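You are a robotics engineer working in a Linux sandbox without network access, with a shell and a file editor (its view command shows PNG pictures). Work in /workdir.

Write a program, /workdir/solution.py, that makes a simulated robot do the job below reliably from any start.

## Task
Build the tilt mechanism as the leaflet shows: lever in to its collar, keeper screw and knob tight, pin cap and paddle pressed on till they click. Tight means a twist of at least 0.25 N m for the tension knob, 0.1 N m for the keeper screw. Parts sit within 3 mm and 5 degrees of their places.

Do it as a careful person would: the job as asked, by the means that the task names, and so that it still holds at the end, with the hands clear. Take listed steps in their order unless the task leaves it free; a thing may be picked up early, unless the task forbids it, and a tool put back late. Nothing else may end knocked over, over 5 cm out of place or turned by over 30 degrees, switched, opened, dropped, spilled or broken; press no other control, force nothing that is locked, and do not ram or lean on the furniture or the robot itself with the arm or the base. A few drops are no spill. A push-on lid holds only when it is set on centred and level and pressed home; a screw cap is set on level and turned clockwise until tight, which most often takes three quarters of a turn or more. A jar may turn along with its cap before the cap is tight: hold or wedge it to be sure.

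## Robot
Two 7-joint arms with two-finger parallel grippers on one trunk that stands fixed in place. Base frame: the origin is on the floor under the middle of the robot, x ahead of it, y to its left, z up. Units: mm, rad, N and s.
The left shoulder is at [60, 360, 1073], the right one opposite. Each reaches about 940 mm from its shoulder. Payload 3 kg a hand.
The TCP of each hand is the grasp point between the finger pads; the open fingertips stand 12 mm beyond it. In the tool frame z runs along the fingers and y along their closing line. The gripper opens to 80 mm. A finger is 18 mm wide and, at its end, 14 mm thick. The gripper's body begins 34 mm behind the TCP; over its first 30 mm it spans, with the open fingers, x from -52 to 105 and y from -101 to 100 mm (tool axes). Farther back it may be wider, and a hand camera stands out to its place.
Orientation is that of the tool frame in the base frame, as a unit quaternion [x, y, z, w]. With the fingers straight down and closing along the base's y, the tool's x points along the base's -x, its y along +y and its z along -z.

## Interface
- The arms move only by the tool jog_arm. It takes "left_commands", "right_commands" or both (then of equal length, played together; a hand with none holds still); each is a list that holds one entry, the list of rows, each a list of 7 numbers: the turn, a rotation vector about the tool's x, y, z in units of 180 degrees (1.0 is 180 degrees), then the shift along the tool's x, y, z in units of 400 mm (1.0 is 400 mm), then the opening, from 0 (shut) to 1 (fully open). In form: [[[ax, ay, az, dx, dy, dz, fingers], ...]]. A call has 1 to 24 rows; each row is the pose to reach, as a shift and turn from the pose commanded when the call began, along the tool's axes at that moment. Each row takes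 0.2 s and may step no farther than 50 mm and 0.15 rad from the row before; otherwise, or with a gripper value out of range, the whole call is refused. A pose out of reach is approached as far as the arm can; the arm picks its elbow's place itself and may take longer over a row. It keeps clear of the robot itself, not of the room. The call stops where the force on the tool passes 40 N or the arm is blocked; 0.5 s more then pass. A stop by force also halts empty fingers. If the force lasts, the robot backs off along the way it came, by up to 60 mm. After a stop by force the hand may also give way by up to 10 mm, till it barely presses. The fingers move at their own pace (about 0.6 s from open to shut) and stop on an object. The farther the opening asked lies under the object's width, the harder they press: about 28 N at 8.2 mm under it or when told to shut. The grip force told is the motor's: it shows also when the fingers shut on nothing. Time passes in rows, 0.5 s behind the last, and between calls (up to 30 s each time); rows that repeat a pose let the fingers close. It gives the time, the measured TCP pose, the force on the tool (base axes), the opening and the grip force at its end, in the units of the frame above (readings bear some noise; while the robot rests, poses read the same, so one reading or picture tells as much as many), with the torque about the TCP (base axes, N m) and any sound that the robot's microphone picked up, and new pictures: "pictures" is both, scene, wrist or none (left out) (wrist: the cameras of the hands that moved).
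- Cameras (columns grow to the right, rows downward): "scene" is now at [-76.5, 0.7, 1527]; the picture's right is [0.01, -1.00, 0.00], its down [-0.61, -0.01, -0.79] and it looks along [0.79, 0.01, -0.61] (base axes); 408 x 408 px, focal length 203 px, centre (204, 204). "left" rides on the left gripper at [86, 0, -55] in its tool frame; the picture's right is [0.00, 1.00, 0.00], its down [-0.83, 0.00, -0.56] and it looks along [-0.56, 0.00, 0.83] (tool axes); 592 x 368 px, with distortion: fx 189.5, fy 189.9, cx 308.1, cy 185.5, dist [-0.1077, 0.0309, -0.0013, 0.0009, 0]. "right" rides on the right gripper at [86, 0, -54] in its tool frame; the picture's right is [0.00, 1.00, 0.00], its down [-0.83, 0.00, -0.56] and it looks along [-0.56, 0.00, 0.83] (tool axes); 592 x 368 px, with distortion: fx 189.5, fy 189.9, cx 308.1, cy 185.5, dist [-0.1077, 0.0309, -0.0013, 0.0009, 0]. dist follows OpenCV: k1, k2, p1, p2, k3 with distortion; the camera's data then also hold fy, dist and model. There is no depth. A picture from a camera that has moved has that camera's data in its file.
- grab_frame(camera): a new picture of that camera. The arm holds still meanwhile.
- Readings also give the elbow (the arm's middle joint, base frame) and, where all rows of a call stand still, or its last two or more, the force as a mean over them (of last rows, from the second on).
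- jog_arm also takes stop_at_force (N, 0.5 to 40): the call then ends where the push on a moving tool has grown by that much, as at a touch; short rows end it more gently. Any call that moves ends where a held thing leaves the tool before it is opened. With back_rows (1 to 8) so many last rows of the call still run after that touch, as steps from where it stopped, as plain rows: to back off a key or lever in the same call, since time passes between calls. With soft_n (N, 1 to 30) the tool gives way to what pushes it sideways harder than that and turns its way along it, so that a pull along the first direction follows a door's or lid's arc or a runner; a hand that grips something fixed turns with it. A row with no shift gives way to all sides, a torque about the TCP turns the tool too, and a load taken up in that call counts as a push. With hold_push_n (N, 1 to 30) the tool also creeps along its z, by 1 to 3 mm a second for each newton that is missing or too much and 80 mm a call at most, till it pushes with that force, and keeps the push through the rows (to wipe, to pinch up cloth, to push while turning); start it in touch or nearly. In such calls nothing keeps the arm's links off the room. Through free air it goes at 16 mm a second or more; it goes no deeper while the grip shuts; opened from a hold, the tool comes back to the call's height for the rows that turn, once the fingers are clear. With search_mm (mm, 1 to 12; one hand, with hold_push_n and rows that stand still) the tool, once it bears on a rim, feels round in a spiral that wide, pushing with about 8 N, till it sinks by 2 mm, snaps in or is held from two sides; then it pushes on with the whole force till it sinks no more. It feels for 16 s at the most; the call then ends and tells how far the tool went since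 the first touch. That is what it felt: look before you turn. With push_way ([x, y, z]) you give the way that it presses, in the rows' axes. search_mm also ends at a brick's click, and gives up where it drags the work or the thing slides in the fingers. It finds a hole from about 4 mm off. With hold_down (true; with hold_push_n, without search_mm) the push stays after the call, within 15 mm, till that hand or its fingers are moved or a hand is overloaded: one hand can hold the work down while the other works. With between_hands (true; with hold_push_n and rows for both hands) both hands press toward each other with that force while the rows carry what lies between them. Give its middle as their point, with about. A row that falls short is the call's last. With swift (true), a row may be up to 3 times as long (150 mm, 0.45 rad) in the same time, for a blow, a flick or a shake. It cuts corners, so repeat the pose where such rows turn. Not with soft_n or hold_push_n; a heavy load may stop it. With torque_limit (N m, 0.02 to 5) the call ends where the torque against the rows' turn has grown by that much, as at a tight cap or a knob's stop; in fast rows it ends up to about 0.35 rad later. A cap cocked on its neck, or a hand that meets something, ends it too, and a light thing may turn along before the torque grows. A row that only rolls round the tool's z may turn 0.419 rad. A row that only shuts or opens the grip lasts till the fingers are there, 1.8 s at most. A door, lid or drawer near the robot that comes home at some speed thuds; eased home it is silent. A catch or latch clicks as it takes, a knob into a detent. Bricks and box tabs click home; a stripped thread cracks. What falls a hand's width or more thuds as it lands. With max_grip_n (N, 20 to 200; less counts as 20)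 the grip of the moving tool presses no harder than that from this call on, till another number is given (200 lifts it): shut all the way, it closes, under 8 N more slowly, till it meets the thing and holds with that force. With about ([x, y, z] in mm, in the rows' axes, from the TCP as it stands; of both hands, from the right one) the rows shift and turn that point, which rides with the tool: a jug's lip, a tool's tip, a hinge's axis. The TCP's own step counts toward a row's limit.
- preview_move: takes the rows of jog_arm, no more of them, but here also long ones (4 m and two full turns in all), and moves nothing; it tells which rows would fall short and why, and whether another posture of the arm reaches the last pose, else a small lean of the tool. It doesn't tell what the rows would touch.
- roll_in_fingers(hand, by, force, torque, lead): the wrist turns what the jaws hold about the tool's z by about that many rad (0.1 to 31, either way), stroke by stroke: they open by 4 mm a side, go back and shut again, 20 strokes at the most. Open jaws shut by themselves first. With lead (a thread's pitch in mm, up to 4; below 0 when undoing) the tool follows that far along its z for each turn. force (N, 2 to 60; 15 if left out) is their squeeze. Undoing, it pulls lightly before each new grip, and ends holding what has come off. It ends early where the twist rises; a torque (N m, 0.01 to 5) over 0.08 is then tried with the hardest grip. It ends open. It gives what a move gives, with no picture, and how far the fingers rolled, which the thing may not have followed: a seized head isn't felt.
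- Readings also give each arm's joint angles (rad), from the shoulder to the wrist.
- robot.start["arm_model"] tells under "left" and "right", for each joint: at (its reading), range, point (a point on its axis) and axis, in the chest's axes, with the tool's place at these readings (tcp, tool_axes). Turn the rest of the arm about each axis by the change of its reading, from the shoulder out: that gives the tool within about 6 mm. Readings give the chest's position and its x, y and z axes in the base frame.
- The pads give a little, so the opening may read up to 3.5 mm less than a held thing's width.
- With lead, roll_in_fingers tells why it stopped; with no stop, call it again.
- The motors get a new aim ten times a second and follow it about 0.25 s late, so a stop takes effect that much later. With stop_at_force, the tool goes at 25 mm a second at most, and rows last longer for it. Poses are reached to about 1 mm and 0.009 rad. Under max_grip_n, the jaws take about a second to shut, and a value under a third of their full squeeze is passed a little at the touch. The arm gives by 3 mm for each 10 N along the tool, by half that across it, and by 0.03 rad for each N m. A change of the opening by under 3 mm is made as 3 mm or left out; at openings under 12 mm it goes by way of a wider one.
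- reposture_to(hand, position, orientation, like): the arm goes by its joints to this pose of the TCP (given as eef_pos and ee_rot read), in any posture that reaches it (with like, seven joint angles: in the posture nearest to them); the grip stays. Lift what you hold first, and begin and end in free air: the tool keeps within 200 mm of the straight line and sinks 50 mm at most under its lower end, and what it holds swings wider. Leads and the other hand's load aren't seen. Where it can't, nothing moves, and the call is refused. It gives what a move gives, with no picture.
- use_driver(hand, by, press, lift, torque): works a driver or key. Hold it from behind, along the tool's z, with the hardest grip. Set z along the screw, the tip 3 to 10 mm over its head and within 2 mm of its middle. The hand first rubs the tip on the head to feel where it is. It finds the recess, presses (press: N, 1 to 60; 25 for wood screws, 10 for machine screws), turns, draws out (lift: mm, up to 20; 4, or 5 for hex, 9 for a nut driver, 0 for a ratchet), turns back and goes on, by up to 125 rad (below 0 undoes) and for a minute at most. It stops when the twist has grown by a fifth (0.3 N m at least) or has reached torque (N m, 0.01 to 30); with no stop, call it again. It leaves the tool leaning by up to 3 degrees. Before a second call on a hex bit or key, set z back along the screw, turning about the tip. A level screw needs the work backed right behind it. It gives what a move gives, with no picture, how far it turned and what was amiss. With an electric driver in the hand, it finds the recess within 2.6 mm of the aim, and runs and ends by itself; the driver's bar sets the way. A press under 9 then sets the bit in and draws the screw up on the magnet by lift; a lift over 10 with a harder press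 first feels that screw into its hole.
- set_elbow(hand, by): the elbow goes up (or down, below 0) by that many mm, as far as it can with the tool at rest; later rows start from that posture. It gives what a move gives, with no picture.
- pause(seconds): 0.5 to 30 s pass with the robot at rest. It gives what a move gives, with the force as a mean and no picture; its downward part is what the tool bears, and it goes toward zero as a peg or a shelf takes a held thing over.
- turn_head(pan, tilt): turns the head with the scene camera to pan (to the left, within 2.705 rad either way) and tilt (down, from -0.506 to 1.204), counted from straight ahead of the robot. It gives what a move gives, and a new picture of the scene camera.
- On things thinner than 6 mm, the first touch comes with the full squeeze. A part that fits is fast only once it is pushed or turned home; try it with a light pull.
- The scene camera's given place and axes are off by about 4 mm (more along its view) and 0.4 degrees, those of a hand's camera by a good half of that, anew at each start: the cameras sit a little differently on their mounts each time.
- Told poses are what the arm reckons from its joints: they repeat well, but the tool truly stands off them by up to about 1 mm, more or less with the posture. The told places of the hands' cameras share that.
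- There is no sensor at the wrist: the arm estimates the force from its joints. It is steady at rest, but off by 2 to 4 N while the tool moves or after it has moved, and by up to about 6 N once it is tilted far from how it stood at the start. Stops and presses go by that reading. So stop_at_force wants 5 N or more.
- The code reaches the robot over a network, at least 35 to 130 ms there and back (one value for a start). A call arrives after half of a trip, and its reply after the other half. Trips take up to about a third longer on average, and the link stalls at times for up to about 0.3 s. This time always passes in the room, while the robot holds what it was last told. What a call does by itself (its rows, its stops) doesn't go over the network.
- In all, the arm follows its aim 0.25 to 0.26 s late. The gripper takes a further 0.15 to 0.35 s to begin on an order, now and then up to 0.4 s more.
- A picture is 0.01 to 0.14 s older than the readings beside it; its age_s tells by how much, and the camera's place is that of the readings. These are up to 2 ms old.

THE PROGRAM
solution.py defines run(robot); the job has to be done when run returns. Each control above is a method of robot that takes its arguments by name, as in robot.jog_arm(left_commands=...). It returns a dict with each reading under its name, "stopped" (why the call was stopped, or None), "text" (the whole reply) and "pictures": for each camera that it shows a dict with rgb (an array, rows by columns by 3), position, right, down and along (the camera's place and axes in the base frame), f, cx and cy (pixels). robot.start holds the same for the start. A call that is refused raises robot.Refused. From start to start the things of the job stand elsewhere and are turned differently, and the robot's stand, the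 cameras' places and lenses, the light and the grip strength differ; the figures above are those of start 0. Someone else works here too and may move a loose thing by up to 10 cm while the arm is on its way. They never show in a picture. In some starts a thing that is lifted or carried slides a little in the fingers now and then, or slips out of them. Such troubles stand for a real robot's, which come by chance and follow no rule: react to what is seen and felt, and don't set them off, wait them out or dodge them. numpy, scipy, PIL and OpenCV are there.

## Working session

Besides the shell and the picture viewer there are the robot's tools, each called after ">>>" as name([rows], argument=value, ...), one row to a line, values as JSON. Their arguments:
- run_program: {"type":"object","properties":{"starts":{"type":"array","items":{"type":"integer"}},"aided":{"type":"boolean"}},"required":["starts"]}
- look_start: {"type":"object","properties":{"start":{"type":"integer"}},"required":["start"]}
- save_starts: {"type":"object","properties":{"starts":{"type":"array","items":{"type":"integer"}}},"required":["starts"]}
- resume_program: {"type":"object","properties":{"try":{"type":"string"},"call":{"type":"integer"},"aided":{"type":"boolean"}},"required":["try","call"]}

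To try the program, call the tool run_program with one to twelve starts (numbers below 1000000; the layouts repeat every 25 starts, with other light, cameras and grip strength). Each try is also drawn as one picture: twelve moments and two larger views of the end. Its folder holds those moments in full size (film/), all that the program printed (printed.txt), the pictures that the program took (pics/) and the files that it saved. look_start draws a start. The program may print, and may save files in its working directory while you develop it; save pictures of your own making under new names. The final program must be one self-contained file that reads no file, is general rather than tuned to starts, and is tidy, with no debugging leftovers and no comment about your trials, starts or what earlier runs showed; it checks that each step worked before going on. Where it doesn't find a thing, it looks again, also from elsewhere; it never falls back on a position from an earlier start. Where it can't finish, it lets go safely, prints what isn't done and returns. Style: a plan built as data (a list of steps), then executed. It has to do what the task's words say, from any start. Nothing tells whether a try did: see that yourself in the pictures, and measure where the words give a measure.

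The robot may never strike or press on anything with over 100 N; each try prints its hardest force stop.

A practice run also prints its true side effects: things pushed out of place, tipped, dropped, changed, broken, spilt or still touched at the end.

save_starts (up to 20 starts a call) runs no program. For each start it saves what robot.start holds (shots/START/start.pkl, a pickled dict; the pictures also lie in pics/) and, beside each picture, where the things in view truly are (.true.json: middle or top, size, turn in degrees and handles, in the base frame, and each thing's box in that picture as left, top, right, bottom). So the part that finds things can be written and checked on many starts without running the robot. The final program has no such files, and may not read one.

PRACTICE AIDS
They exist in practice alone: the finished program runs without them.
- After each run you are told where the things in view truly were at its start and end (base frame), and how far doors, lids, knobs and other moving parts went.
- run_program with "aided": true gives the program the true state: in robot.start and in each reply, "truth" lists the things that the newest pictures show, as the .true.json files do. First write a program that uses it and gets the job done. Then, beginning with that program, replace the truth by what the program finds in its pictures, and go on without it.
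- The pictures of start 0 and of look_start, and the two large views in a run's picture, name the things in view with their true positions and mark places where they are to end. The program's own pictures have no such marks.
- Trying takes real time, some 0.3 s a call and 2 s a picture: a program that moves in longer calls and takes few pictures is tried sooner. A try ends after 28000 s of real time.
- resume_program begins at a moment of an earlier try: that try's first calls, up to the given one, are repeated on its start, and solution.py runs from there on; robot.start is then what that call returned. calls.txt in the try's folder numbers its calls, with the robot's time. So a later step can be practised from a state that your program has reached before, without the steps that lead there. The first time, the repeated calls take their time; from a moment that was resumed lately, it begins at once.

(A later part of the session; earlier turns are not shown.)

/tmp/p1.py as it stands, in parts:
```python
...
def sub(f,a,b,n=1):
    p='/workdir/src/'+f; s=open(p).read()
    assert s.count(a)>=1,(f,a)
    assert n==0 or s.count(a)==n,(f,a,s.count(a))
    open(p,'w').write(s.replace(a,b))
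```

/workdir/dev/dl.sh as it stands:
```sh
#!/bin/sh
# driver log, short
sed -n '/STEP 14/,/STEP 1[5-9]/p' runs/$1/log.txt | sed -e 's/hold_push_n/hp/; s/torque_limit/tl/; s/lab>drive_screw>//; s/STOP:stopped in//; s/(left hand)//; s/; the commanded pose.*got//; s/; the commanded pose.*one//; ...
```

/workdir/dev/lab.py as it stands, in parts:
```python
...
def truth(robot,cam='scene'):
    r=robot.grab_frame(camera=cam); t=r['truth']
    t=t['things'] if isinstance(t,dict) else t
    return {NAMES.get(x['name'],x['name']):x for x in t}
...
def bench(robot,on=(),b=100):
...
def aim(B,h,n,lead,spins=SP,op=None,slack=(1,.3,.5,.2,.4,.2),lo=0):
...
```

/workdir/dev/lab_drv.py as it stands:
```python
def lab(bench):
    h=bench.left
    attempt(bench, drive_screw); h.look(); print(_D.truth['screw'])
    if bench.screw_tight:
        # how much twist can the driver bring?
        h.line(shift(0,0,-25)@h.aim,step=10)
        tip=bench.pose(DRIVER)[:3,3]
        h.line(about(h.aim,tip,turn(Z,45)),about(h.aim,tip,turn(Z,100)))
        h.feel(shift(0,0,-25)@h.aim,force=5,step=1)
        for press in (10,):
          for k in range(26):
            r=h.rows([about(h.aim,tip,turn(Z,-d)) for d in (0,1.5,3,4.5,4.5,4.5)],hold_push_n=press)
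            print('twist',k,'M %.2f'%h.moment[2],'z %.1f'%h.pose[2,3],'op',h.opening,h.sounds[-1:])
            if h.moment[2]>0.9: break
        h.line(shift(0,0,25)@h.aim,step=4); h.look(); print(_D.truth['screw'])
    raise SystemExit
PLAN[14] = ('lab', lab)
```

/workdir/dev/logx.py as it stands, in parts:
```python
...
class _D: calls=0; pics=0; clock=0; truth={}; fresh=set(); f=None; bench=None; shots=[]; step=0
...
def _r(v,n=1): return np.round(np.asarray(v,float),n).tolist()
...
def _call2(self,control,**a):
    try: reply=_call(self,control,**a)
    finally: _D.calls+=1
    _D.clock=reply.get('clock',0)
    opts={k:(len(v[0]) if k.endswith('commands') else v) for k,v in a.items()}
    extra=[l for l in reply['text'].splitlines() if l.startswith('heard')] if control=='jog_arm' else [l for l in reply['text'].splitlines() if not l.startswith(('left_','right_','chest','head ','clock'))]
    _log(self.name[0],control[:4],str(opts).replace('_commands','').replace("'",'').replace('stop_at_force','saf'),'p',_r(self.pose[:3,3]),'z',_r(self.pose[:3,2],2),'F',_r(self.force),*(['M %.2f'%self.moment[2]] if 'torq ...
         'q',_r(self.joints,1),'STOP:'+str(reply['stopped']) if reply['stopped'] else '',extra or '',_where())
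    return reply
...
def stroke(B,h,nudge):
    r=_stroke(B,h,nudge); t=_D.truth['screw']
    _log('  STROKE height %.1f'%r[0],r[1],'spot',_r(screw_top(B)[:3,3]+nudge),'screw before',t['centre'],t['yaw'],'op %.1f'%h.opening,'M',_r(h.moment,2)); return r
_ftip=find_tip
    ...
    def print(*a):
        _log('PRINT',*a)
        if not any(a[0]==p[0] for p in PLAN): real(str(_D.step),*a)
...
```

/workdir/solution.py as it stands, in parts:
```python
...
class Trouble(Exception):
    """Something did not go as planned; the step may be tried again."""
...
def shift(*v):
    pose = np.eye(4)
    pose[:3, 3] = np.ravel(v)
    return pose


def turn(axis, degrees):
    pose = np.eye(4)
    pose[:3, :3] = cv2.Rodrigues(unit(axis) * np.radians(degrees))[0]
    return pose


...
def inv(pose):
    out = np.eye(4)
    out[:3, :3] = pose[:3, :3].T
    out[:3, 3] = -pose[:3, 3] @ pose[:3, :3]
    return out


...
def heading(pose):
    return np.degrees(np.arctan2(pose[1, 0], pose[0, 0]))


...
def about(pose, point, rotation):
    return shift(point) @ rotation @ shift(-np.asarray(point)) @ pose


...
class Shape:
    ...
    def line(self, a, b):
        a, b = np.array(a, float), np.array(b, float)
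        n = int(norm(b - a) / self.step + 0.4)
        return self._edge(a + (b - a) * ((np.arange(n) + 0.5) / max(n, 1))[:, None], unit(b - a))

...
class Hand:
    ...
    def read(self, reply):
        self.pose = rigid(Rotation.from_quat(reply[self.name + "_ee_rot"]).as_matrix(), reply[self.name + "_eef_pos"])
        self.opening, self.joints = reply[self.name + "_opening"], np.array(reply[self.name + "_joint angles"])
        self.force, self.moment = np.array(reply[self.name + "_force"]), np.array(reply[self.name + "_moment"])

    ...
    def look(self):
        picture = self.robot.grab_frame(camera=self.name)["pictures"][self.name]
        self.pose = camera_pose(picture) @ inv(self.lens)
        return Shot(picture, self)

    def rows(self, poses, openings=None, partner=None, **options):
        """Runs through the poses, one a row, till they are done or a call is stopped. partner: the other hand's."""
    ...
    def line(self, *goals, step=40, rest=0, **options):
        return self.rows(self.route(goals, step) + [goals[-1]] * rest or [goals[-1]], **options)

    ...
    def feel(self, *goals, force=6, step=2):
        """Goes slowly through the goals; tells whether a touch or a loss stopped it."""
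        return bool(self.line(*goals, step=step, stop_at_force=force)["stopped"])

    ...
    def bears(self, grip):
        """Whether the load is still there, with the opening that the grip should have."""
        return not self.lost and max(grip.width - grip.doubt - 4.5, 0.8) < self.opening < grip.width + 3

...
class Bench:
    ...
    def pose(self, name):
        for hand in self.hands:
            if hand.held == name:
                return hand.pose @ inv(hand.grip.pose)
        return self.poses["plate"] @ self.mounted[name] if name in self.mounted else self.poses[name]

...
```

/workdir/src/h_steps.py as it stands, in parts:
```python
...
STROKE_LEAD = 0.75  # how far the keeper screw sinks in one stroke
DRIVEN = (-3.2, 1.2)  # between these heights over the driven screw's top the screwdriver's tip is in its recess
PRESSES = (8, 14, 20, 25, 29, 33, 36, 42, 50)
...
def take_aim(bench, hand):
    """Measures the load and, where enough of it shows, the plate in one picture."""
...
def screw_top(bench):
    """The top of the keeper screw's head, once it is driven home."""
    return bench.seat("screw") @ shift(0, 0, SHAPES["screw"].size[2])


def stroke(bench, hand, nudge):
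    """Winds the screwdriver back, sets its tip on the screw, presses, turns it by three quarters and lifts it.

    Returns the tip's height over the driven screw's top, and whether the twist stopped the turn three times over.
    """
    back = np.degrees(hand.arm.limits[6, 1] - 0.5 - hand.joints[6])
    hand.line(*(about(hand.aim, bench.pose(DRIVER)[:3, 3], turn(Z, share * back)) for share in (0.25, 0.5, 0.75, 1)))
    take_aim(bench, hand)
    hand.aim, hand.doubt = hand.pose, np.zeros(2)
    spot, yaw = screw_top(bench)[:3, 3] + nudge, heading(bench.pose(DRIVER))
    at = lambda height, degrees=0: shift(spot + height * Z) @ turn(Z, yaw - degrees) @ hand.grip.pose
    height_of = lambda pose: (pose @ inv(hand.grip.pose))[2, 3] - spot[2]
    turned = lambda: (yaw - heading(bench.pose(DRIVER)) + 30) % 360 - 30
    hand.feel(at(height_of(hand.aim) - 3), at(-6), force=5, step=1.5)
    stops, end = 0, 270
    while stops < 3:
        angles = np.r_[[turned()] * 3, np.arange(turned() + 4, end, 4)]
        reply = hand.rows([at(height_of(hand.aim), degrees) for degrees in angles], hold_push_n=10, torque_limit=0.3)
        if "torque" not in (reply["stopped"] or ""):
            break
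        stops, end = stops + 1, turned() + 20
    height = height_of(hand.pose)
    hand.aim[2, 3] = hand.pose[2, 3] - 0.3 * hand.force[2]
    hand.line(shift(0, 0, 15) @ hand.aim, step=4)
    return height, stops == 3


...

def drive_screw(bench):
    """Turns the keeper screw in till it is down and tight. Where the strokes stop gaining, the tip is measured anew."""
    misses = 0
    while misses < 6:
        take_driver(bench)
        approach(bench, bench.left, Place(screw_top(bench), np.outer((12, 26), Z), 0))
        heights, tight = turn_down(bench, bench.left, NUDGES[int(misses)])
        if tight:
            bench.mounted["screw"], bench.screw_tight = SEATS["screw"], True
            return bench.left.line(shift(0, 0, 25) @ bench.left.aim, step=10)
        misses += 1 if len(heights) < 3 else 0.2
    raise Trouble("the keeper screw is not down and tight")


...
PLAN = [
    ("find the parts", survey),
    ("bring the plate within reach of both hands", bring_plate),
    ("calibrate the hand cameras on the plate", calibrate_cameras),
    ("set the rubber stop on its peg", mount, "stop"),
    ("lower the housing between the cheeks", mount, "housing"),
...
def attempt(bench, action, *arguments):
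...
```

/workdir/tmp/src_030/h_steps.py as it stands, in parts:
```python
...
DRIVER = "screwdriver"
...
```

View /tmp/a.png

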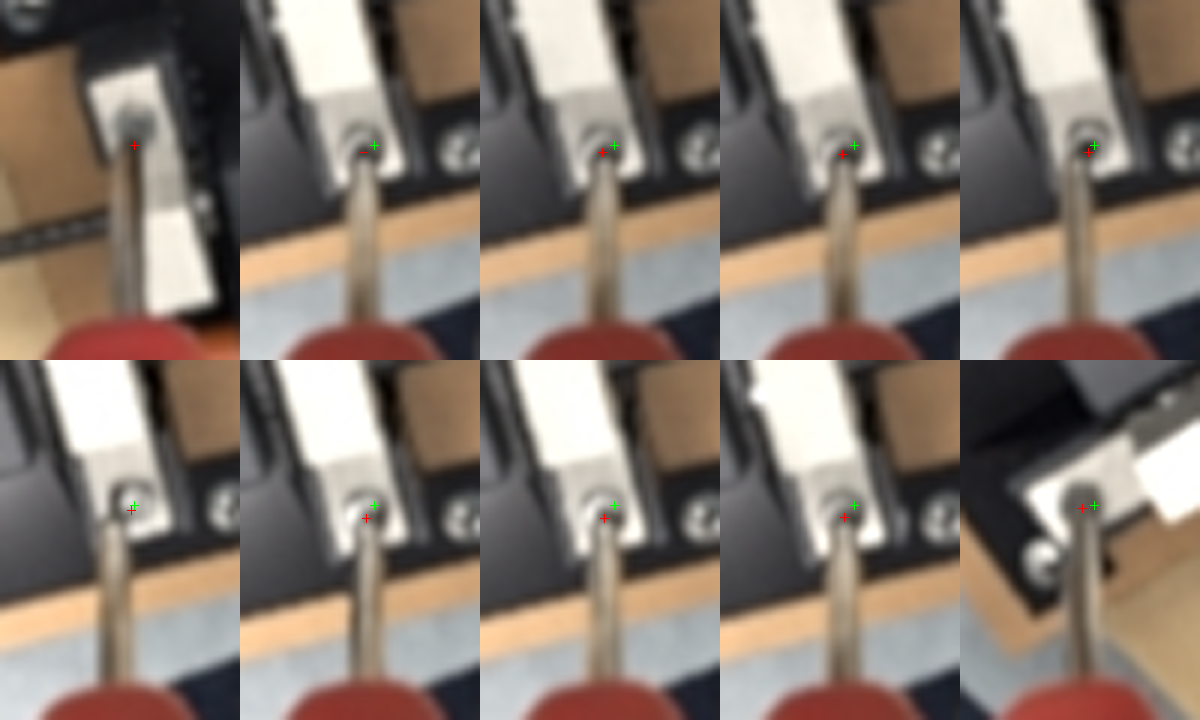

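```bash
cd /workdir; cat > /tmp/e.py <<'E'
s=open('/workdir/src/h_steps.py').read()
a=s.index('def stroke('); b=s.index('def drive_screw(')
new='''def stroke(bench, hand, stray):
    """Winds the screwdriver back, sets its tip on the screw, presses, turns it by three quarters and lifts it.

    stray is how far the tip has moved in the tool's frame since it was seen; the turn takes that back. Returns the tip's
    height over the driven screw's top, whether the twist stopped the turn three times over, and the new stray.
    """
    back = np.degrees(hand.arm.limits[6, 1] - 0.5 - hand.joints[6])
    hand.line(*(about(hand.aim, bench.pose(DRIVER)[:3, 3], turn(Z, share * back)) for share in (0.25, 0.5, 0.75, 1)))
    take_aim(bench, hand)
    hand.aim, hand.doubt = hand.pose, np.zeros(2)
    spot, yaw = screw_top(bench)[:3, 3], heading(bench.pose(DRIVER))
    height_of = lambda pose: (pose @ inv(hand.grip.pose))[2, 3] - spot[2]
    turned = lambda: (yaw - heading(bench.pose(DRIVER)) + 30) % 360 - 30

    def at(height, degrees=0):
        return shift(spot + height * Z) @ turn(Z, yaw - degrees) @ hand.grip.pose @ shift(stray * (degrees / 270 - 1))

    hand.feel(at(height_of(hand.aim) - 3), at(-6), force=5, step=1.5)
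    stops, end = 0, 270
    while stops < 3:
        angles = np.r_[[turned()] * 3, np.arange(turned() + 4, end, 4)]
        reply = hand.rows([at(height_of(hand.aim), degrees) for degrees in angles], hold_push_n=10, torque_limit=0.3)
        if "torque" not in (reply["stopped"] or ""):
            break
        stops, end = stops + 1, turned() + 20
    height = height_of(hand.pose)
    hand.aim[2, 3] = hand.pose[2, 3] - 0.3 * hand.force[2]
    hand.line(shift(0, 0, 0.25 * hand.force[2]) @ hand.aim)
    take_aim(bench, hand)
    stray = (*(screw_top(bench) - bench.pose(DRIVER))[:2, 3], 0) @ hand.pose[:3, :3]
    hand.line(shift(0, 0, 12) @ hand.aim, step=4)
    return height, stops == 3, stray


def turn_down(bench, hand, stray):
    """Makes strokes while each one sinks by what the thread allows; returns the tip's heights and whether it ended tight."""
    heights, gain = [], STROKE_LEAD
    while gain > 0.3 * STROKE_LEAD and hand.bears(hand.grip):
        height, tight, stray = stroke(bench, hand, stray)
        gain, heights = heights[-1] - height if heights else STROKE_LEAD, heights + [height]
        if tight and gain > -1 and DRIVEN[0] < height < DRIVEN[1]:
            return heights, True
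        if gain > 2 * STROKE_LEAD or height < DRIVEN[0]:
            break
    return heights, False


'''
open('/workdir/src/h_steps.py','w').write(s[:a]+new+s[b:])
s=open('/workdir/dev/logx.py').read()
s=s.replace("""'spot',_r(screw_top(B)[:3,3]+nudge),'screw before',t['centre'],t['yaw'],'op %.1f'%h.opening,'M',_r(h.moment,2))""","""'stray',_r(r[2][:2]),'screw',t['centre'],t['yaw'],'op %.1f'%h.opening)""")
open('/workdir/dev/logx.py','w').write(s)
E
python3 /tmp/e.py; sh dev/build.sh dev/logx.py dev/lab_drv.py; python3 -c "import ast;ast.parse(open('solution.py').read())"
```

```text
(no output)
```

>>> resume_program(try="048_start40", call=449, aided=true)

```text
start 40: the program ran to its end; ended at 1371 s after 111 calls; force stops 0; side effects: none; picture: runs/052_start40/film.png
truly, at the start (base frame, mm): mechanism plate middle [793.0, 48.0, 790.0], turned -91.0 degrees; rubber stop middle [813.0, 368.0, 756.0], turned 93.0 degrees; rocker housing middle [838.0, 200.0, 787.0], turned -80.0 degrees; pivot pin middle [633.0, 331.0, 763.0], turned 179.0 degrees; tension spring middle [869.0, 378.0, 769.0], turned -151.0 degrees; spring sleeve middle [659.0, 457.0, 767.0], turned -101.0 degrees; spring washer middle [762.0, 333.0, 758.0], turned -91.0 degrees; height lever middle [620.0, -180.0, 763.0], turned 179.0 degrees; lever keeper middle [756.0, -138.0, 769.0], turned 88.0 degrees; short gas lift middle [680.0, -231.0, 777.0], turned -1.0 degrees; pin cap middle [689.0, -382.0, 757.0], turned -110.0 degrees; tension knob middle [741.0, 410.0, 770.0], turned 55.0 degrees; keeper screw middle [563.0, -258.0, 744.0], turned 164.0 degrees; height paddle middle [761.0, -241.0, 757.0], turned 95.0 degrees; cross screwdriver middle [833.0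, -243.0, 764.0], turned -91.0 degrees; mechanism parts board middle [762.0, 8.0, 757.0], turned -91.0 degrees
truly, at the end (base frame, mm): mechanism plate middle [707.0, 61.0, 790.0], turned -102.0 degrees; rocker housing middle [721.0, 58.0, 808.0], turned -102.0 degrees; pivot pin middle [713.0, 61.0, 791.0], turned 168.0 degrees; tension spring middle [770.0, 48.0, 794.0], turned 108.0 degrees; spring sleeve middle [771.0, 47.0, 792.0], turned 67.0 degrees; spring washer middle [771.0, 48.0, 816.0], turned -57.0 degrees; height lever middle [648.0, 3.0, 799.0], turned 164.0 degrees; lever keeper middle [640.0, 28.0, 808.0], turned -104.0 degrees; short gas lift middle [679.0, -231.0, 777.0], turned -1.0 degrees; pin cap middle [704.0, 18.0, 791.0], turned -12.0 degrees; tension knob middle [771.0, 47.0, 840.0], turned -60.0 degrees; keeper screw middle [624.0, 32.0, 804.0], turned 77.0 degrees; height paddle middle [761.0, -241.0, 757.0], turned 101.0 degrees; cross screwdriver middle [644.0, 42.0, 910.0], turned -140.0 degrees; mechanism parts board middle [762.0, 8.0, 757.0], turned -91.0 degrees; blue work t-shirt middle [922.0, 577.0, 784.0], its own corners (two of the hem, then the upper outer ends) [[930.0, 483.0, 743.0], [904.0, 587.0, 742.0], [1048.0, 496.0, 752.0], [863.0, 508.0, 741.0]], the middle of its top edge [954.0, 686.0, 744.0], 12% lying open
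14   trouble: the screwdriver does not sit straight in the left hand
14 {'name': 'keeper screw', 'centre': [624.0, 32.0, 804.0], 'size': [11.0, 11.0, 16.0], 'yaw': 77.0, 'tilt': 0, 'foot_top_z': [796.0, 812.0]}
until
```

```bash
cd /workdir; dev/dl.sh 052_start40 175 | grep -v "LOOK\|hp: 10, tl: 0.3} .*op [0-9.]*   \|left: 24} p\|left: 1[0-9]} p\|left: [134]} p"
```

```text
 449    0.0 ==== STEP 14 lab cpu 2
 449    0.0 ==== STEP -1 drive_screw cpu 2
 450 1043.6 l jog_ {left: 4, saf: np.float64(12.333679121828036)} p [666.7, 107.6, 1021.1] z [0.0, -0.0, -1.0] F [-0.7, -1.1, -0.1] op 28.8   take_driver>true_up>approach>trav
 451 1046.0 l jog_ {left: 9} p [736.8, 237.1, 954.5] z [0.02, -0.01, -1.0] F [-0.1, -1.4, 0.7] op 28.8   take_driver>true_up>approach>travel>follow
 452 1049.8 l jog_ {left: 24, saf: 5} p [737.3, 237.1, 929.7] z [0.02, -0.01, -1.0] F [0.0, -0.5, 1.1] op 28.8  row 16 : touch  take_driver>true_up>sight_tip>feel
 453 1051.4 l jog_ {left: 5} p [737.0, 236.8, 975.1] z [0.02, -0.01, -1.0] F [1.0, 0.3, -0.5] op 28.8   take_driver>true_up>sight_tip
 454 1051.4   TIP [2.5, 1.8, 180.7] op 28.8
 456 1056.7 l jog_ {left: 1, saf: np.float64(11.734166193719107)} p [624.3, 31.9, 1017.7] z [0.01, -0.01, -1.0] F [0.3, -0.7, 0.0] op 28.8   approach>travel>follow
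 458 1060.7   FIT fit_plate plate shots [458] sup 0.60 n 596 moved [-0.3, -0.5, -0.5] turned [-0.0, 0.0, -0.0] err[-0.0, 1.7, -0.5] dyaw 0.8 tilt 0
 459 1065.0 l jog_ {left: 23, saf: 5} p [624.8, 31.4, 996.2] z [0.02, 0.01, -1.0] F [-0.3, 0.7, 0.9] op 28.8  row 18 : touch  turn_down>stroke>stroke>feel
 464 1082.0   FIT fit_plate plate shots [464] sup 0.66 n 446 moved [0.9, 0.2, -0.9] turned [0.0, -0.0, 0.0] err[0.9, 1.9, -0.9] dyaw 0.8 tilt 0
 465 1083.3   STROKE height 3.5 False stray [0.5, -0.4] screw [625.0, 31.0, 810.0] -108.0 op 28.8
 468 1091.7   FIT fit_plate plate shots [468] sup 0.58 n 605 moved [-0.7, -0.3, -0.9] turned [-0.0, 0.0, -0.0] err[0.2, 1.7, -0.8] dyaw 0.8 tilt 0
 469 1094.6 l jog_ {left: 15, saf: 5} p [625.0, 32.1, 996.6] z [0.02, 0.01, -1.0] F [0.6, -1.1, 0.3] op 28.8  row 11 : touch  turn_down>stroke>stroke>feel
 474 1111.3   FIT fit_plate plate shots [474] sup 0.64 n 488 moved [0.9, 0.2, -1.1] turned [0.0, -0.0, 0.0] err[1.1, 1.9, -1.0] dyaw 0.8 tilt 0
 475 1112.6   STROKE height 2.9 False stray [-0.0, -0.6] screw [625.0, 31.0, 809.0] 56.0 op 28.8
 478 1121.2   FIT fit_plate plate shots [478] sup 0.56 n 608 moved [-1.0, -0.0, -1.1] turned [0.0, -0.0, 0.0] err[0.1, 1.9, -1.1] dyaw 0.8 tilt 0
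 479 1124.2 l jog_ {left: 14, saf: 5} p [624.2, 31.8, 994.9] z [0.02, 0.0, -1.0] F [0.3, -0.7, 1.7] op 28.8  row 11 : touch  turn_down>stroke>stroke>feel
 484 1141.2   FIT fit_plate plate shots [484] sup 0.66 n 487 moved [1.1, 0.2, -1.4] turned [0.0, -0.0, 0.0] err[1.2, 2.1, -1.3] dyaw 0.8 tilt 0
 485 1142.5   STROKE height 2.0 False stray [0.8, -0.8] screw [625.0, 31.0, 808.0] 149.0 op 28.8
 488 1151.0   FIT fit_plate plate shots [488] sup 0.56 n 647 moved [-1.0, -0.4, -1.1] turned [0.0, -0.0, 0.0] err[0.2, 1.7, -1.0] dyaw 0.8 tilt 0
 489 1153.9 l jog_ {left: 14, saf: 5} p [624.9, 32.9, 994.0] z [0.02, 0.0, -1.0] F [0.3, -0.8, 1.7] op 28.8  row 11 : touch  turn_down>stroke>stroke>feel
 494 1175.3   FIT fit_plate plate shots [494] sup 0.64 n 488 moved [0.8, 0.5, -1.0] turned [0.0, -0.0, 0.0] err[1.0, 2.2, -0.9] dyaw 0.8 tilt 0
 495 1176.7   STROKE height 1.1 False stray [1.0, -0.7] screw [625.0, 31.0, 808.0] -118.0 op 28.8
 498 1185.1   FIT fit_plate plate shots [498] sup 0.56 n 643 moved [-0.6, -0.3, -0.8] turned [0.0, -0.0, 0.0] err[0.3, 1.9, -0.8] dyaw 0.8 tilt 0
 499 1188.3 l jog_ {left: 14, saf: 5} p [624.9, 32.0, 993.3] z [0.02, 0.0, -1.0] F [-0.1, -1.4, 0.8] op 28.8  row 12 : touch  turn_down>stroke>stroke>feel
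 504 1205.0   FIT fit_plate plate shots [504] sup 0.61 n 484 moved [0.9, 0.3, -1.1] turned [-0.0, 0.0, -0.0] err[1.2, 2.2, -1.0] dyaw 0.8 tilt 0
 505 1206.3   STROKE height 0.4 False stray [1.0, -0.7] screw [625.0, 31.0, 807.0] -28.0 op 28.8
 508 1214.8   FIT fit_plate plate shots [508] sup 0.58 n 648 moved [-1.4, -0.2, -1.0] turned [-0.0, 0.0, -0.0] err[-0.2, 2.0, -0.9] dyaw 0.8 tilt 0
 509 1217.7 l jog_ {left: 12, saf: 5} p [625.3, 32.6, 992.5] z [0.02, 0.0, -1.0] F [0.0, -1.4, 0.8] op 28.8  row 11 : touch  turn_down>stroke>stroke>feel
 514 1239.2   FIT fit_plate plate shots [514] sup 0.61 n 487 moved [1.3, 0.1, -1.1] turned [0.0, -0.0, 0.0] err[1.1, 2.1, -1.1] dyaw 0.8 tilt 0
 515 1240.6   STROKE height -0.2 False stray [1.3, -0.6] screw [625.0, 31.0, 806.0] 62.0 op 28.8
 518 1249.0   FIT fit_plate plate shots [518] sup 0.58 n 648 moved [-1.0, -0.4, -0.9] turned [-0.0, 0.0, -0.1] err[0.1, 1.7, -0.9] dyaw 0.7 tilt 0
 519 1251.8 l jog_ {left: 12, saf: 5} p [625.4, 32.6, 991.7] z [0.02, 0.0, -1.0] F [1.5, -0.6, 1.4] op 28.8  row 10 : touch  turn_down>stroke>stroke>feel
 524 1271.7   FIT fit_plate plate shots [524] sup 0.64 n 484 moved [0.9, 0.2, -1.1] turned [0.0, -0.0, 0.1] err[1.0, 1.9, -1.0] dyaw 0.8 tilt 0
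 525 1273.0   STROKE height -1.0 False stray [1.3, -0.6] screw [625.0, 31.0, 805.0] 152.0 op 28.8
 528 1281.5   FIT fit_plate plate shots [528] sup 0.58 n 644 moved [-0.9, -0.0, -0.9] turned [-0.0, 0.0, -0.0] err[0.1, 1.9, -0.9] dyaw 0.8 tilt 0
 529 1284.3 l jog_ {left: 11, saf: 5} p [625.2, 32.8, 990.8] z [0.02, 0.0, -1.0] F [-0.3, -0.9, 1.5] op 28.8  row 10 : touch  turn_down>stroke>stroke>feel
 534 1302.5   FIT fit_plate plate shots [534] sup 0.66 n 484 moved [1.0, 0.1, -1.2] turned [0.0, -0.0, 0.0] err[1.1, 2.0, -1.2] dyaw 0.8 tilt 0
 535 1303.9   STROKE height -1.8 False stray [0.7, -0.6] screw [625.0, 31.0, 805.0] -118.0 op 28.8
 538 1312.5   FIT fit_plate plate shots [538] sup 0.57 n 642 moved [-0.7, -0.5, -0.8] turned [-0.0, 0.0, -0.0] err[0.4, 1.5, -0.7] dyaw 0.8 tilt 0
 539 1315.5 l jog_ {left: 11, saf: 5} p [624.9, 31.8, 990.0] z [0.02, 0.0, -1.0] F [-1.1, -1.7, 1.6] op 28.8  row 11 : touch  turn_down>stroke>stroke>feel
 541 1324.0 l jog_ {left: 24, hp: 10, tl: 0.3} p [625.6, 31.7, 990.0] z [0.0, -0.02, -1.0] F [-0.1, -1.0, 1.2] M -0.13 op 28.8  row 7 : the torque grew by the amount asked  tu
 544 1326.9   FIT fit_plate plate shots [544] sup 0.57 n 603 moved [0.0, 0.6, -0.2] turned [0.0, -0.0, 0.0] err[0.4, 2.1, -0.2] dyaw 0.8 tilt 0
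 545 1328.4   STROKE height -2.1 False stray [2.3, -0.4] screw [625.0, 31.0, 804.0] 119.0 op 28.8
 546 1333.0 l jog_ {left: 20} p [624.8, 29.7, 999.3] z [0.02, 0.01, -1.0] F [-0.5, -0.5, -0.1] op 28.8   turn_down>stroke>stroke
 547 1333.0   FIT fit_plate plate shots [547] sup 0.60 n 570 moved [-0.4, 0.3, -0.9] turned [-0.0, 0.0, -0.4] err[0.0, 1.4, -0.9] dyaw 0.4 tilt 0
 548 1336.2 l jog_ {left: 12, saf: 5} p [625.5, 33.8, 990.6] z [0.02, 0.0, -1.0] F [0.0, -1.5, 0.6] op 28.8  row 12 : touch  turn_down>stroke>stroke>feel
 551 1350.0 l jog_ {left: 22, hp: 10, tl: 0.3} p [623.9, 33.0, 984.0] z [-0.01, -0.0, -1.0] F [-0.5, -0.8, 0.9] M -0.21 op 0.0  row 7 : the held thing left the tool  turn_down
 553 1350.9   FIT fit_plate plate shots [553] sup 0.52 n 476 moved [0.9, -0.0, 0.1] turned [0.0, -0.0, 0.0] err[1.0, 1.4, 0.1] dyaw 0.4 tilt 0
 554 1352.2   STROKE height -7.9 False stray [1.6, 1.8] screw [624.0, 32.0, 804.0] 77.0 op 0.0
 555 1357.4 l jog_ {left: 8, saf: np.float64(11.877097486029916)} p [661.6, 100.6, 1020.7] z [-0.01, -0.01, -1.0] F [-0.2, -1.5, 0.2] op 0.0   take_driver>true_up>approach>tra
 557 1366.6 l jog_ {left: 24, saf: 5} p [737.0, 236.5, 907.3] z [0.01, -0.01, -1.0] F [0.1, -0.9, 0.4] op 0.0   take_driver>true_up>sight_tip>feel
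 558 1369.4 l jog_ {left: 11, saf: 5} p [737.1, 237.1, 885.2] z [0.01, -0.01, -1.0] F [0.4, -1.0, 1.3] op 0.0   take_driver>true_up>sight_tip>feel
 559 1371.0 l jog_ {left: 5} p [736.9, 237.1, 929.7] z [0.01, -0.01, -1.0] F [0.0, -1.3, 0.0] op 0.0   take_driver>true_up>sight_tip
 559 1371.0 TROUBLE the screwdriver does not sit straight in the left hand take_driver
 559 1371.0 PRINT   trouble: the screwdriver does not sit straight in the left hand
 560 1371.0 PRINT {'name': 'keeper screw', 'centre': [624.0, 32.0, 804.0], 'size': [11.0, 11.0, 16.0], 'yaw': 77.0, 'tilt': 0, 'foot_top_z': [796.0, 812.0]}
 560 1371.0 END cpu 5
```

```bash
cd /workdir; dev/dl.sh 052_start40 200 | awk '$1>=539 && $1<=551' | cut -c1-170; grep -a "hold_push" runs/052_start40/log.txt | sed 's/.* M \([-0-9.]*\) .*/\1/' | tr '\n' ' '; echo; ls runs/052_start40; grep -n "grasp_force" runs/052_start40/calls.txt | tail -3 | cut -c1-300; tail -22 runs/052_start40/calls.txt | cut -c1-200; grep -a "use_" runs/048_*/log.txt | grep -a "twist" | sed 's/.*048_//; s/ l use_.*STOP:/ /' | cut -c1-250 | head
```

```text
 539 1315.5 l jog_ {left: 11, saf: 5} p [624.9, 31.8, 990.0] z [0.02, 0.0, -1.0] F [-1.1, -1.7, 1.6] op 28.8  row 11 : touch  turn_down>stroke>stroke>feel
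 540 1320.9 l jog_ {left: 24, hp: 10, tl: 0.3} p [625.8, 31.5, 990.0] z [0.01, -0.01, -1.0] F [-1.9, 0.3, 7.1] M 0.00 op 28.8   turn_down>stroke>stroke
 541 1324.0 l jog_ {left: 24, hp: 10, tl: 0.3} p [625.6, 31.7, 990.0] z [0.0, -0.02, -1.0] F [-0.1, -1.0, 1.2] M -0.13 op 28.8  row 7 : the torque grew by the amount aske
 542 1326.1 l jog_ {left: 7, hp: 10, tl: 0.3} p [625.5, 30.7, 989.8] z [-0.0, -0.02, -1.0] F [-1.2, -0.5, 8.6] M 0.54 op 28.8   turn_down>stroke>stroke
 543 1326.9 l jog_ {left: 1} p [626.0, 30.5, 989.8] z [-0.0, -0.02, -1.0] F [-1.3, -0.7, 4.7] op 28.8   turn_down>stroke>stroke
 544 1326.9 l LOOK turn_down>stroke>stroke>take_aim
 544 1326.9   FIT fit_plate plate shots [544] sup 0.57 n 603 moved [0.0, 0.6, -0.2] turned [0.0, -0.0, 0.0] err[0.4, 2.1, -0.2] dyaw 0.8 tilt 0
 545 1328.4 l jog_ {left: 3} p [625.2, 30.5, 999.5] z [-0.01, -0.02, -1.0] F [0.2, -0.2, -0.1] op 28.8   turn_down>stroke>stroke
 545 1328.4   STROKE height -2.1 False stray [2.3, -0.4] screw [625.0, 31.0, 804.0] 119.0 op 28.8
 546 1333.0 l jog_ {left: 20} p [624.8, 29.7, 999.3] z [0.02, 0.01, -1.0] F [-0.5, -0.5, -0.1] op 28.8   turn_down>stroke>stroke
 547 1333.0 l LOOK turn_down>stroke>stroke>take_aim
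 547 1333.0   FIT fit_plate plate shots [547] sup 0.60 n 570 moved [-0.4, 0.3, -0.9] turned [-0.0, 0.0, -0.4] err[0.0, 1.4, -0.9] dyaw 0.4 tilt 0
 548 1336.2 l jog_ {left: 12, saf: 5} p [625.5, 33.8, 990.6] z [0.02, 0.0, -1.0] F [0.0, -1.5, 0.6] op 28.8  row 12 : touch  turn_down>stroke>stroke>feel
 549 1342.4 l jog_ {left: 24, hp: 10, tl: 0.3} p [625.9, 31.8, 989.5] z [0.02, -0.02, -1.0] F [0.2, -0.3, 8.3] M 1.00 op 29.1   turn_down>stroke>stroke
 550 1347.8 l jog_ {left: 24, hp: 10, tl: 0.3} p [623.6, 31.7, 989.0] z [-0.01, -0.01, -1.0] F [-0.4, -1.2, 9.0] M 0.51 op 32.9   turn_down>stroke>stroke
 551 1350.0 l jog_ {left: 22, hp: 10, tl: 0.3} p [623.9, 33.0, 984.0] z [-0.01, -0.0, -1.0] F [-0.5, -0.8, 0.9] M -0.21 op 0.0  row 7 : the held thing left the tool  turn
0.03 -0.11 -0.09 -0.02 0.08 -0.03 -0.05 -0.02 -0.10 -0.15 -0.12 -0.03 0.04 0.00 -0.10 -0.13 -0.07 -0.02 -0.09 -0.14 -0.03 0.02 0.08 -0.07 0.00 -0.13 0.54 1.00 0.51 -0.21 
calls.txt
film
film.png
log.txt
pics
printed.txt
shots
solution.py
state00.pkl
state14.pkl
track.txt
539 1315.5 s jog_arm
540 1320.9 s jog_arm
541 1324.0 s jog_arm
542 1326.1 s jog_arm
543 1326.9 s jog_arm
544 1327.0 s grab_frame
545 1328.4 s jog_arm
546 1333.0 s jog_arm
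547 1333.1 s grab_frame
548 1336.2 s jog_arm
549 1342.4 s jog_arm
550 1347.8 s jog_arm
551 1350.0 s jog_arm
552 1350.9 s jog_arm
553 1351.0 s grab_frame
554 1352.2 s jog_arm
555 1357.4 s jog_arm
556 1361.2 s jog_arm
557 1366.6 s jog_arm
558 1369.4 s jog_arm
559 1371.0 s jog_arm
560 1371.1 s grab_frame
start37/log.txt: 521 1341.9 the twist has grown ['turned: 12.689', 'stopped: the twist has grown'] drive_screw>work
start38/log.txt: 467 1187.2 the twist has grown ['turned: 2.129', 'stopped: the twist has grown'] drive_screw>work
start39/log.txt: 538 1461.7 the twist has grown ['turned: 4.922', 'stopped: the twist has grown'] drive_screw>work
start39/log.txt: 642 1687.9 the twist has grown ['turned: 0.087', 'stopped: the twist has grown'] drive_screw>work
start40/log.txt: 516 1362.8 the twist has grown ['stops so far: 1, the hardest at 40 N', 'turned: 0.087', 'stopped: the twist has grown'] drive_screw>work
start41/log.txt: 435 1186.3 the twist has grown ['turned: 8.517', 'stopped: the twist has grown'] drive_screw>work
start42/log.txt: 704 1689.7 the twist has grown ['stops so far: 1, the hardest at 40 N', 'turned: 3.787', 'stopped: the twist has grown'] drive_screw>work
start44/log.txt: 439 1174.0 the twist has grown ['turned: 13.282', 'stopped: the twist has grown'] drive_screw>work
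start53/log.txt: 502 1313.0 the twist has grown ['stops so far: 1, the hardest at 40 N', 'turned: 2.635', 'stopped: the twist has grown'] drive_screw>work
start53/log.txt: 597 1521.9 the twist has grown ['stops so far: 1, the hardest at 40 N', 'turned: 0.07', 'stopped: the twist has grown'] drive_screw>work
```

```bash
cd /workdir
cat > /tmp/e.py <<'E'
s=open('/workdir/src/h_steps.py').read()
a=s.index('def stroke('); b=s.index('def drive_screw(')
new='''def stroke(bench, hand, stray):
    """Winds the screwdriver back, sets its tip on the screw, presses, turns it by three quarters and lifts it.

    stray is how far the tip has moved in the tool's frame since it was seen; the turn takes that back.
    Returns the tip's height over the driven screw's top, whether the screw bore a firm twist, and the new stray.
    """
    back = np.degrees(hand.arm.limits[6, 1] - 0.5 - hand.joints[6])
    hand.line(*(about(hand.aim, bench.pose(DRIVER)[:3, 3], turn(Z, share * back)) for share in (0.25, 0.5, 0.75, 1)))
    take_aim(bench, hand)
    hand.aim, hand.doubt = hand.pose, np.zeros(2)
    spot, yaw = screw_top(bench)[:3, 3], heading(bench.pose(DRIVER))
    aimed = lambda: hand.aim @ inv(hand.grip.pose)
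    turned = lambda: (yaw - heading(aimed()) + 30) % 360 - 30
    at = lambda z, degrees: shift(*spot[:2], z) @ turn(Z, yaw - degrees) @ hand.grip.pose @ shift(stray * (degrees / 270 - 1))
    twist = lambda steps, **limit: hand.rows([at(aimed()[2, 3], turned() + step) for step in steps], hold_push_n=10, **limit)

    hand.feel(at(aimed()[2, 3] - 3, 0), at(spot[2] - 6, 0), force=5, step=1.5)
    twist([0] * 3)
    tight = False
    for _ in range(8):
        if tight or turned() > 260 or not hand.bears(hand.grip):
            break
        if twist(np.arange(4, 272 - turned(), 4)[:23], torque_limit=0.3)["stopped"] or hand.moment[2] > 0.3:
            twist([0, 0, 0, 3, 6, 9, 12, 12, 12])
            tight = hand.moment[2] > 0.4
    if tight:
        twist([-4, -8])
    height = bench.pose(DRIVER)[2, 3] - spot[2]
    hand.aim[2, 3] = hand.pose[2, 3] - 0.3 * hand.force[2]
    hand.line(shift(0, 0, 0.25 * hand.force[2]) @ hand.aim)
    take_aim(bench, hand)
    stray = (*(screw_top(bench) - bench.pose(DRIVER))[:2, 3], 0) @ hand.pose[:3, :3]
    hand.line(shift(0, 0, 12) @ hand.aim, step=4)
    return height, tight, stray


def turn_down(bench, hand, stray):
    """Makes strokes while each one sinks by what the thread allows; returns how many, and whether the screw is tight."""
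    before = None
    for count in itertools.count(1):
        height, tight, stray = stroke(bench, hand, stray)
        gain, before = STROKE_LEAD if before is None else before - height, height
        if not hand.bears(hand.grip):
            raise Trouble("the screwdriver has left the fingers")
        if tight and height > DRIVEN[1] + 2:
            raise Trouble("the keeper screw has jammed")
        if tight or height < DRIVEN[0] or not 0.2 < gain / STROKE_LEAD < 2.2:
            return count, tight and DRIVEN[0] < height < DRIVEN[1]


'''
open('/workdir/src/h_steps.py','w').write(s[:a]+new+s[b:])
exec(open('/tmp/p1.py').read())
sub('h_steps.py',"heights, tight = turn_down","strokes, tight = turn_down")
sub('h_steps.py',"if len(heights) < 3 else","if strokes < 3 else")
sub('h_steps.py','''        if tight and height > DRIVEN[1] + 2:
            raise Trouble("the keeper screw has jammed")
''','')
sub('h_steps.py',"DRIVEN = (-3.2, 1.2)","DRIVEN = (-3.8, 0.5)")
s=open('/workdir/dev/logx.py').read()
s=s.replace("if 'torque_limit' in a else","if 'hold_push_n' in a else")
open('/workdir/dev/logx.py','w').write(s)
E
python3 /tmp/e.py; cat > dev/lab_drv.py <<'E'
def lab(bench):
    h=bench.left
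    attempt(bench, drive_screw); h.look(); print(_D.truth['screw'],bench.screw_tight)
    raise SystemExit
PLAN[14] = ('lab', lab)
E
sh dev/build.sh dev/logx.py dev/lab_drv.py; python3 -c "import ast;ast.parse(open('solution.py').read())"
```

```text
(no output)
```

>>> resume_program(try="048_start40", call=449, aided=true)

```text
start 40: the program ran to its end; ended at 1328 s after 108 calls; force stops 0; side effects: tilt driver is still touched; picture: runs/053_start40/film.png
truly, at the start (base frame, mm): mechanism plate middle [793.0, 48.0, 790.0], turned -91.0 degrees; rubber stop middle [813.0, 368.0, 756.0], turned 93.0 degrees; rocker housing middle [838.0, 200.0, 787.0], turned -80.0 degrees; pivot pin middle [633.0, 331.0, 763.0], turned 179.0 degrees; tension spring middle [869.0, 378.0, 769.0], turned -151.0 degrees; spring sleeve middle [659.0, 457.0, 767.0], turned -101.0 degrees; spring washer middle [762.0, 333.0, 758.0], turned -91.0 degrees; height lever middle [620.0, -180.0, 763.0], turned 179.0 degrees; lever keeper middle [756.0, -138.0, 769.0], turned 88.0 degrees; short gas lift middle [680.0, -231.0, 777.0], turned -1.0 degrees; pin cap middle [689.0, -382.0, 757.0], turned -110.0 degrees; tension knob middle [741.0, 410.0, 770.0], turned 55.0 degrees; keeper screw middle [563.0, -258.0, 744.0], turned 164.0 degrees; height paddle middle [761.0, -241.0, 757.0], turned 95.0 degrees; cross screwdriver middle [833.0, -243.0, 764.0], turned -91.0 degrees; mechanism parts board middle [762.0, 8.0, 757.0], turned -91.0 degrees
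truly, at the end (base frame, mm): mechanism plate middle [707.0, 60.0, 790.0], turned -102.0 degrees; rocker housing middle [722.0, 57.0, 808.0], turned -101.0 degrees; pivot pin middle [713.0, 60.0, 791.0], turned 169.0 degrees; tension spring middle [770.0, 47.0, 794.0], turned 109.0 degrees; spring sleeve middle [771.0, 47.0, 792.0], turned 67.0 degrees; spring washer middle [771.0, 47.0, 816.0], turned -56.0 degrees; height lever middle [648.0, 1.0, 799.0], turned 164.0 degrees; lever keeper middle [641.0, 27.0, 808.0], turned -103.0 degrees; short gas lift middle [679.0, -231.0, 777.0], turned -1.0 degrees; pin cap middle [704.0, 17.0, 791.0], turned -11.0 degrees; tension knob middle [771.0, 47.0, 840.0], turned -60.0 degrees; keeper screw middle [625.0, 30.0, 804.0], turned 116.0 degrees; height paddle middle [761.0, -241.0, 757.0], turned 101.0 degrees; cross screwdriver middle [620.0, 29.0, 946.0], turned -160.0 degrees; mechanism parts board middle [762.0, 8.0, 757.0], turned -91.0 degrees
14 {'name': 'keeper screw', 'centre': [625.0, 30.0, 804.0], 'size': [11.0, 11.0, 16.0], 'yaw': 116.0, 'tilt': 0, 'foot_top_z': [796.0, 812.0]} True
until
```

```bash
cd /workdir; grep -a STROKE runs/053_start40/log.txt | cut -c1-120; dev/dl.sh 053_start40 200 | tail -18 | cut -c1-150; grep -a "hold_push" runs/053_start40/log.txt | sed 's/.* M \([-0-9.]*\) .*/\1/' | tr '\n' ' '
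```

```text
 466 1085.0   STROKE height 3.2 False stray [0.7, -0.2] screw [625.0, 31.0, 810.0] -108.0 op 28.8
 477 1115.0   STROKE height 2.6 False stray [0.8, -0.6] screw [625.0, 31.0, 809.0] 52.0 op 28.8
 488 1146.1   STROKE height 1.7 False stray [1.3, -0.7] screw [625.0, 30.0, 808.0] 141.0 op 28.8
 499 1177.2   STROKE height 1.0 False stray [1.2, -0.7] screw [625.0, 30.0, 808.0] -125.0 op 28.8
 510 1207.6   STROKE height 0.2 False stray [1.0, -0.8] screw [625.0, 30.0, 807.0] -32.0 op 28.8
 521 1238.3   STROKE height -0.5 False stray [1.0, -0.6] screw [625.0, 31.0, 806.0] 60.0 op 28.8
 532 1268.4   STROKE height -1.4 False stray [1.1, -0.3] screw [625.0, 30.0, 805.0] 147.0 op 28.8
 543 1299.3   STROKE height -2.0 False stray [1.5, -0.5] screw [625.0, 30.0, 805.0] -124.0 op 28.8
 555 1326.2   STROKE height -2.4 True stray [2.0, -0.3] screw [625.0, 30.0, 804.0] 116.0 op 28.8
 545 1308.5 l jog_ {left: 16} p [624.8, 29.1, 999.9] z [0.01, 0.0, -1.0] F [0.4, -0.5, 0.0] op 28.8   turn_down>stroke>stroke
 546 1308.5 l LOOK turn_down>stroke>stroke>take_aim
 546 1308.5   FIT fit_plate plate shots [546] sup 0.58 n 641 moved [-0.7, -0.2, -0.8] turned [0.0, -0.0, 0.0] err[0.2, 1.8, -0.7] dyaw 0.8 tilt 0
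 547 1311.8 l jog_ {left: 12, saf: 5} p [625.3, 32.6, 990.1] z [0.02, 0.0, -1.0] F [-1.1, -1.0, 0.5] op 28.8  row 12 : touch  turn_down>stroke>stroke>
 548 1313.0 l jog_ {left: 3, hp: 10} p [625.6, 32.7, 990.1] z [0.02, 0.0, -1.0] F [-2.3, -0.7, 9.5] M 0.01 op 28.8   turn_down>stroke>stroke
 549 1318.6 l jog_ {left: 23, hp: 10, tl: 0.3} p [625.7, 31.3, 989.9] z [0.01, -0.02, -1.0] F [0.4, -1.0, 7.5] M 0.21 op 28.8   turn_down>stroke>strok
 550 1320.6 l jog_ {left: 23, hp: 10, tl: 0.3} p [625.6, 31.0, 989.9] z [0.0, -0.02, -1.0] F [-0.1, -0.2, 1.4] M -0.05 op 28.8  row 7 : the torque gre
 551 1323.0 l jog_ {left: 9, hp: 10} p [626.1, 30.7, 989.9] z [-0.0, -0.02, -1.0] F [0.5, 0.8, 9.8] M 0.50 op 28.8   turn_down>stroke>stroke
 552 1324.0 l jog_ {left: 2, hp: 10} p [625.8, 30.6, 989.9] z [-0.0, -0.02, -1.0] F [-1.5, 0.1, 11.0] M -0.07 op 28.8   turn_down>stroke>stroke
 553 1324.8 l jog_ {left: 1} p [625.5, 30.6, 989.6] z [0.0, -0.02, -1.0] F [-0.6, -0.4, 5.7] op 28.8   turn_down>stroke>stroke
 554 1324.8 l LOOK turn_down>stroke>stroke>take_aim
 554 1324.8   FIT fit_plate plate shots [554] sup 0.58 n 609 moved [0.1, 0.3, -0.3] turned [-0.0, 0.0, -0.0] err[0.3, 2.1, -0.2] dyaw 0.8 tilt 0
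 555 1326.2 l jog_ {left: 3} p [624.9, 31.1, 998.5] z [-0.0, -0.02, -1.0] F [-1.0, -1.0, -1.3] op 28.8   turn_down>stroke>stroke
 555 1326.2   STROKE height -2.4 True stray [2.0, -0.3] screw [625.0, 30.0, 804.0] 116.0 op 28.8
 556 1327.4 l jog_ {left: 3} p [624.6, 31.0, 1024.2] z [-0.0, -0.02, -1.0] F [-0.3, 0.0, -2.1] op 28.8   lab>drive_screw
 557 1327.4 l LOOK lab
 557 1327.4 PRINT {'name': 'keeper screw', 'centre': [625.0, 30.0, 804.0], 'size': [11.0, 11.0, 16.0], 'yaw': 116.0, 'tilt': 0, 'foot_top_z': [796.0, 
 557 1327.4 END cpu 4
-0.12 0.02 0.04 -0.06 -0.06 0.02 -0.05 -0.19 0.02 -0.11 -0.08 -0.01 0.19 -0.02 -0.08 -0.17 -0.08 -0.05 -0.12 0.02 0.03 -0.06 -0.03 -0.05 0.03 -0.06 -0.05 -0.06 0.09 0.00 -0.06 -0.07 0.01 0.21 -0.05 0.50 -0.07 
```

>>> resume_program(try="048_start52", call=410, aided=true)

```text
start 52: the program ran to its end; ended at 1161 s after 86 calls; force stops 0; side effects: tilt driver is still touched; picture: runs/054_start52/film.png
truly, at the start (base frame, mm): mechanism plate middle [798.0, 141.0, 790.0], turned -89.0 degrees; rubber stop middle [837.0, 315.0, 756.0], turned -48.0 degrees; rocker housing middle [701.0, 299.0, 787.0], turned -89.0 degrees; pivot pin middle [630.0, 419.0, 763.0], turned -179.0 degrees; tension spring middle [845.0, 413.0, 769.0], turned -106.0 degrees; spring sleeve middle [703.0, 543.0, 767.0], turned -46.0 degrees; spring washer middle [759.0, 425.0, 758.0], turned -89.0 degrees; height lever middle [632.0, -92.0, 763.0], turned -179.0 degrees; lever keeper middle [740.0, 9.0, 769.0], turned -149.0 degrees; short gas lift middle [694.0, -141.0, 777.0], turned 1.0 degrees; pin cap middle [732.0, -282.0, 757.0], turned 96.0 degrees; tension knob middle [788.0, 497.0, 770.0], turned -55.0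 degrees; keeper screw middle [614.0, -334.0, 753.0], turned 26.0 degrees; height paddle middle [775.0, -149.0, 757.0], turned 95.0 degrees; cross screwdriver middle [847.0, -149.0, 764.0], turned -89.0 degrees; mechanism parts board middle [769.0, 100.0, 757.0], turned -89.0 degrees
truly, at the end (base frame, mm): mechanism plate middle [712.0, 153.0, 790.0], turned -99.0 degrees; rocker housing middle [727.0, 152.0, 808.0], turned -99.0 degrees; tension spring middle [776.0, 143.0, 794.0], turned -130.0 degrees; spring sleeve middle [776.0, 142.0, 792.0], turned 125.0 degrees; spring washer middle [776.0, 144.0, 816.0], turned -159.0 degrees; height lever middle [656.0, 93.0, 799.0], turned 168.0 degrees; lever keeper middle [647.0, 118.0, 808.0], turned -100.0 degrees; short gas lift middle [693.0, -141.0, 777.0], turned 1.0 degrees; pin cap middle [711.0, 111.0, 791.0], turned -8.0 degrees; tension knob middle [776.0, 143.0, 840.0], turned -100.0 degrees; keeper screw middle [631.0, 121.0, 807.0], turned -110.0 degrees; height paddle middle [775.0, -149.0, 757.0], turned 89.0 degrees; cross screwdriver middle [630.0, 118.0, 919.0], turned 26.0 degrees; mechanism parts board middle [769.0, 100.0, 757.0], turned -89.0 degrees
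14   trouble: the screwdriver has left the fingers
14 {'name': 'keeper screw', 'centre': [631.0, 121.0, 807.0], 'size': [11.0, 11.0, 16.0], 'yaw': -110.0, 'tilt': 0, 'foot_top_z': [799.0, 815.0]} False
until
```

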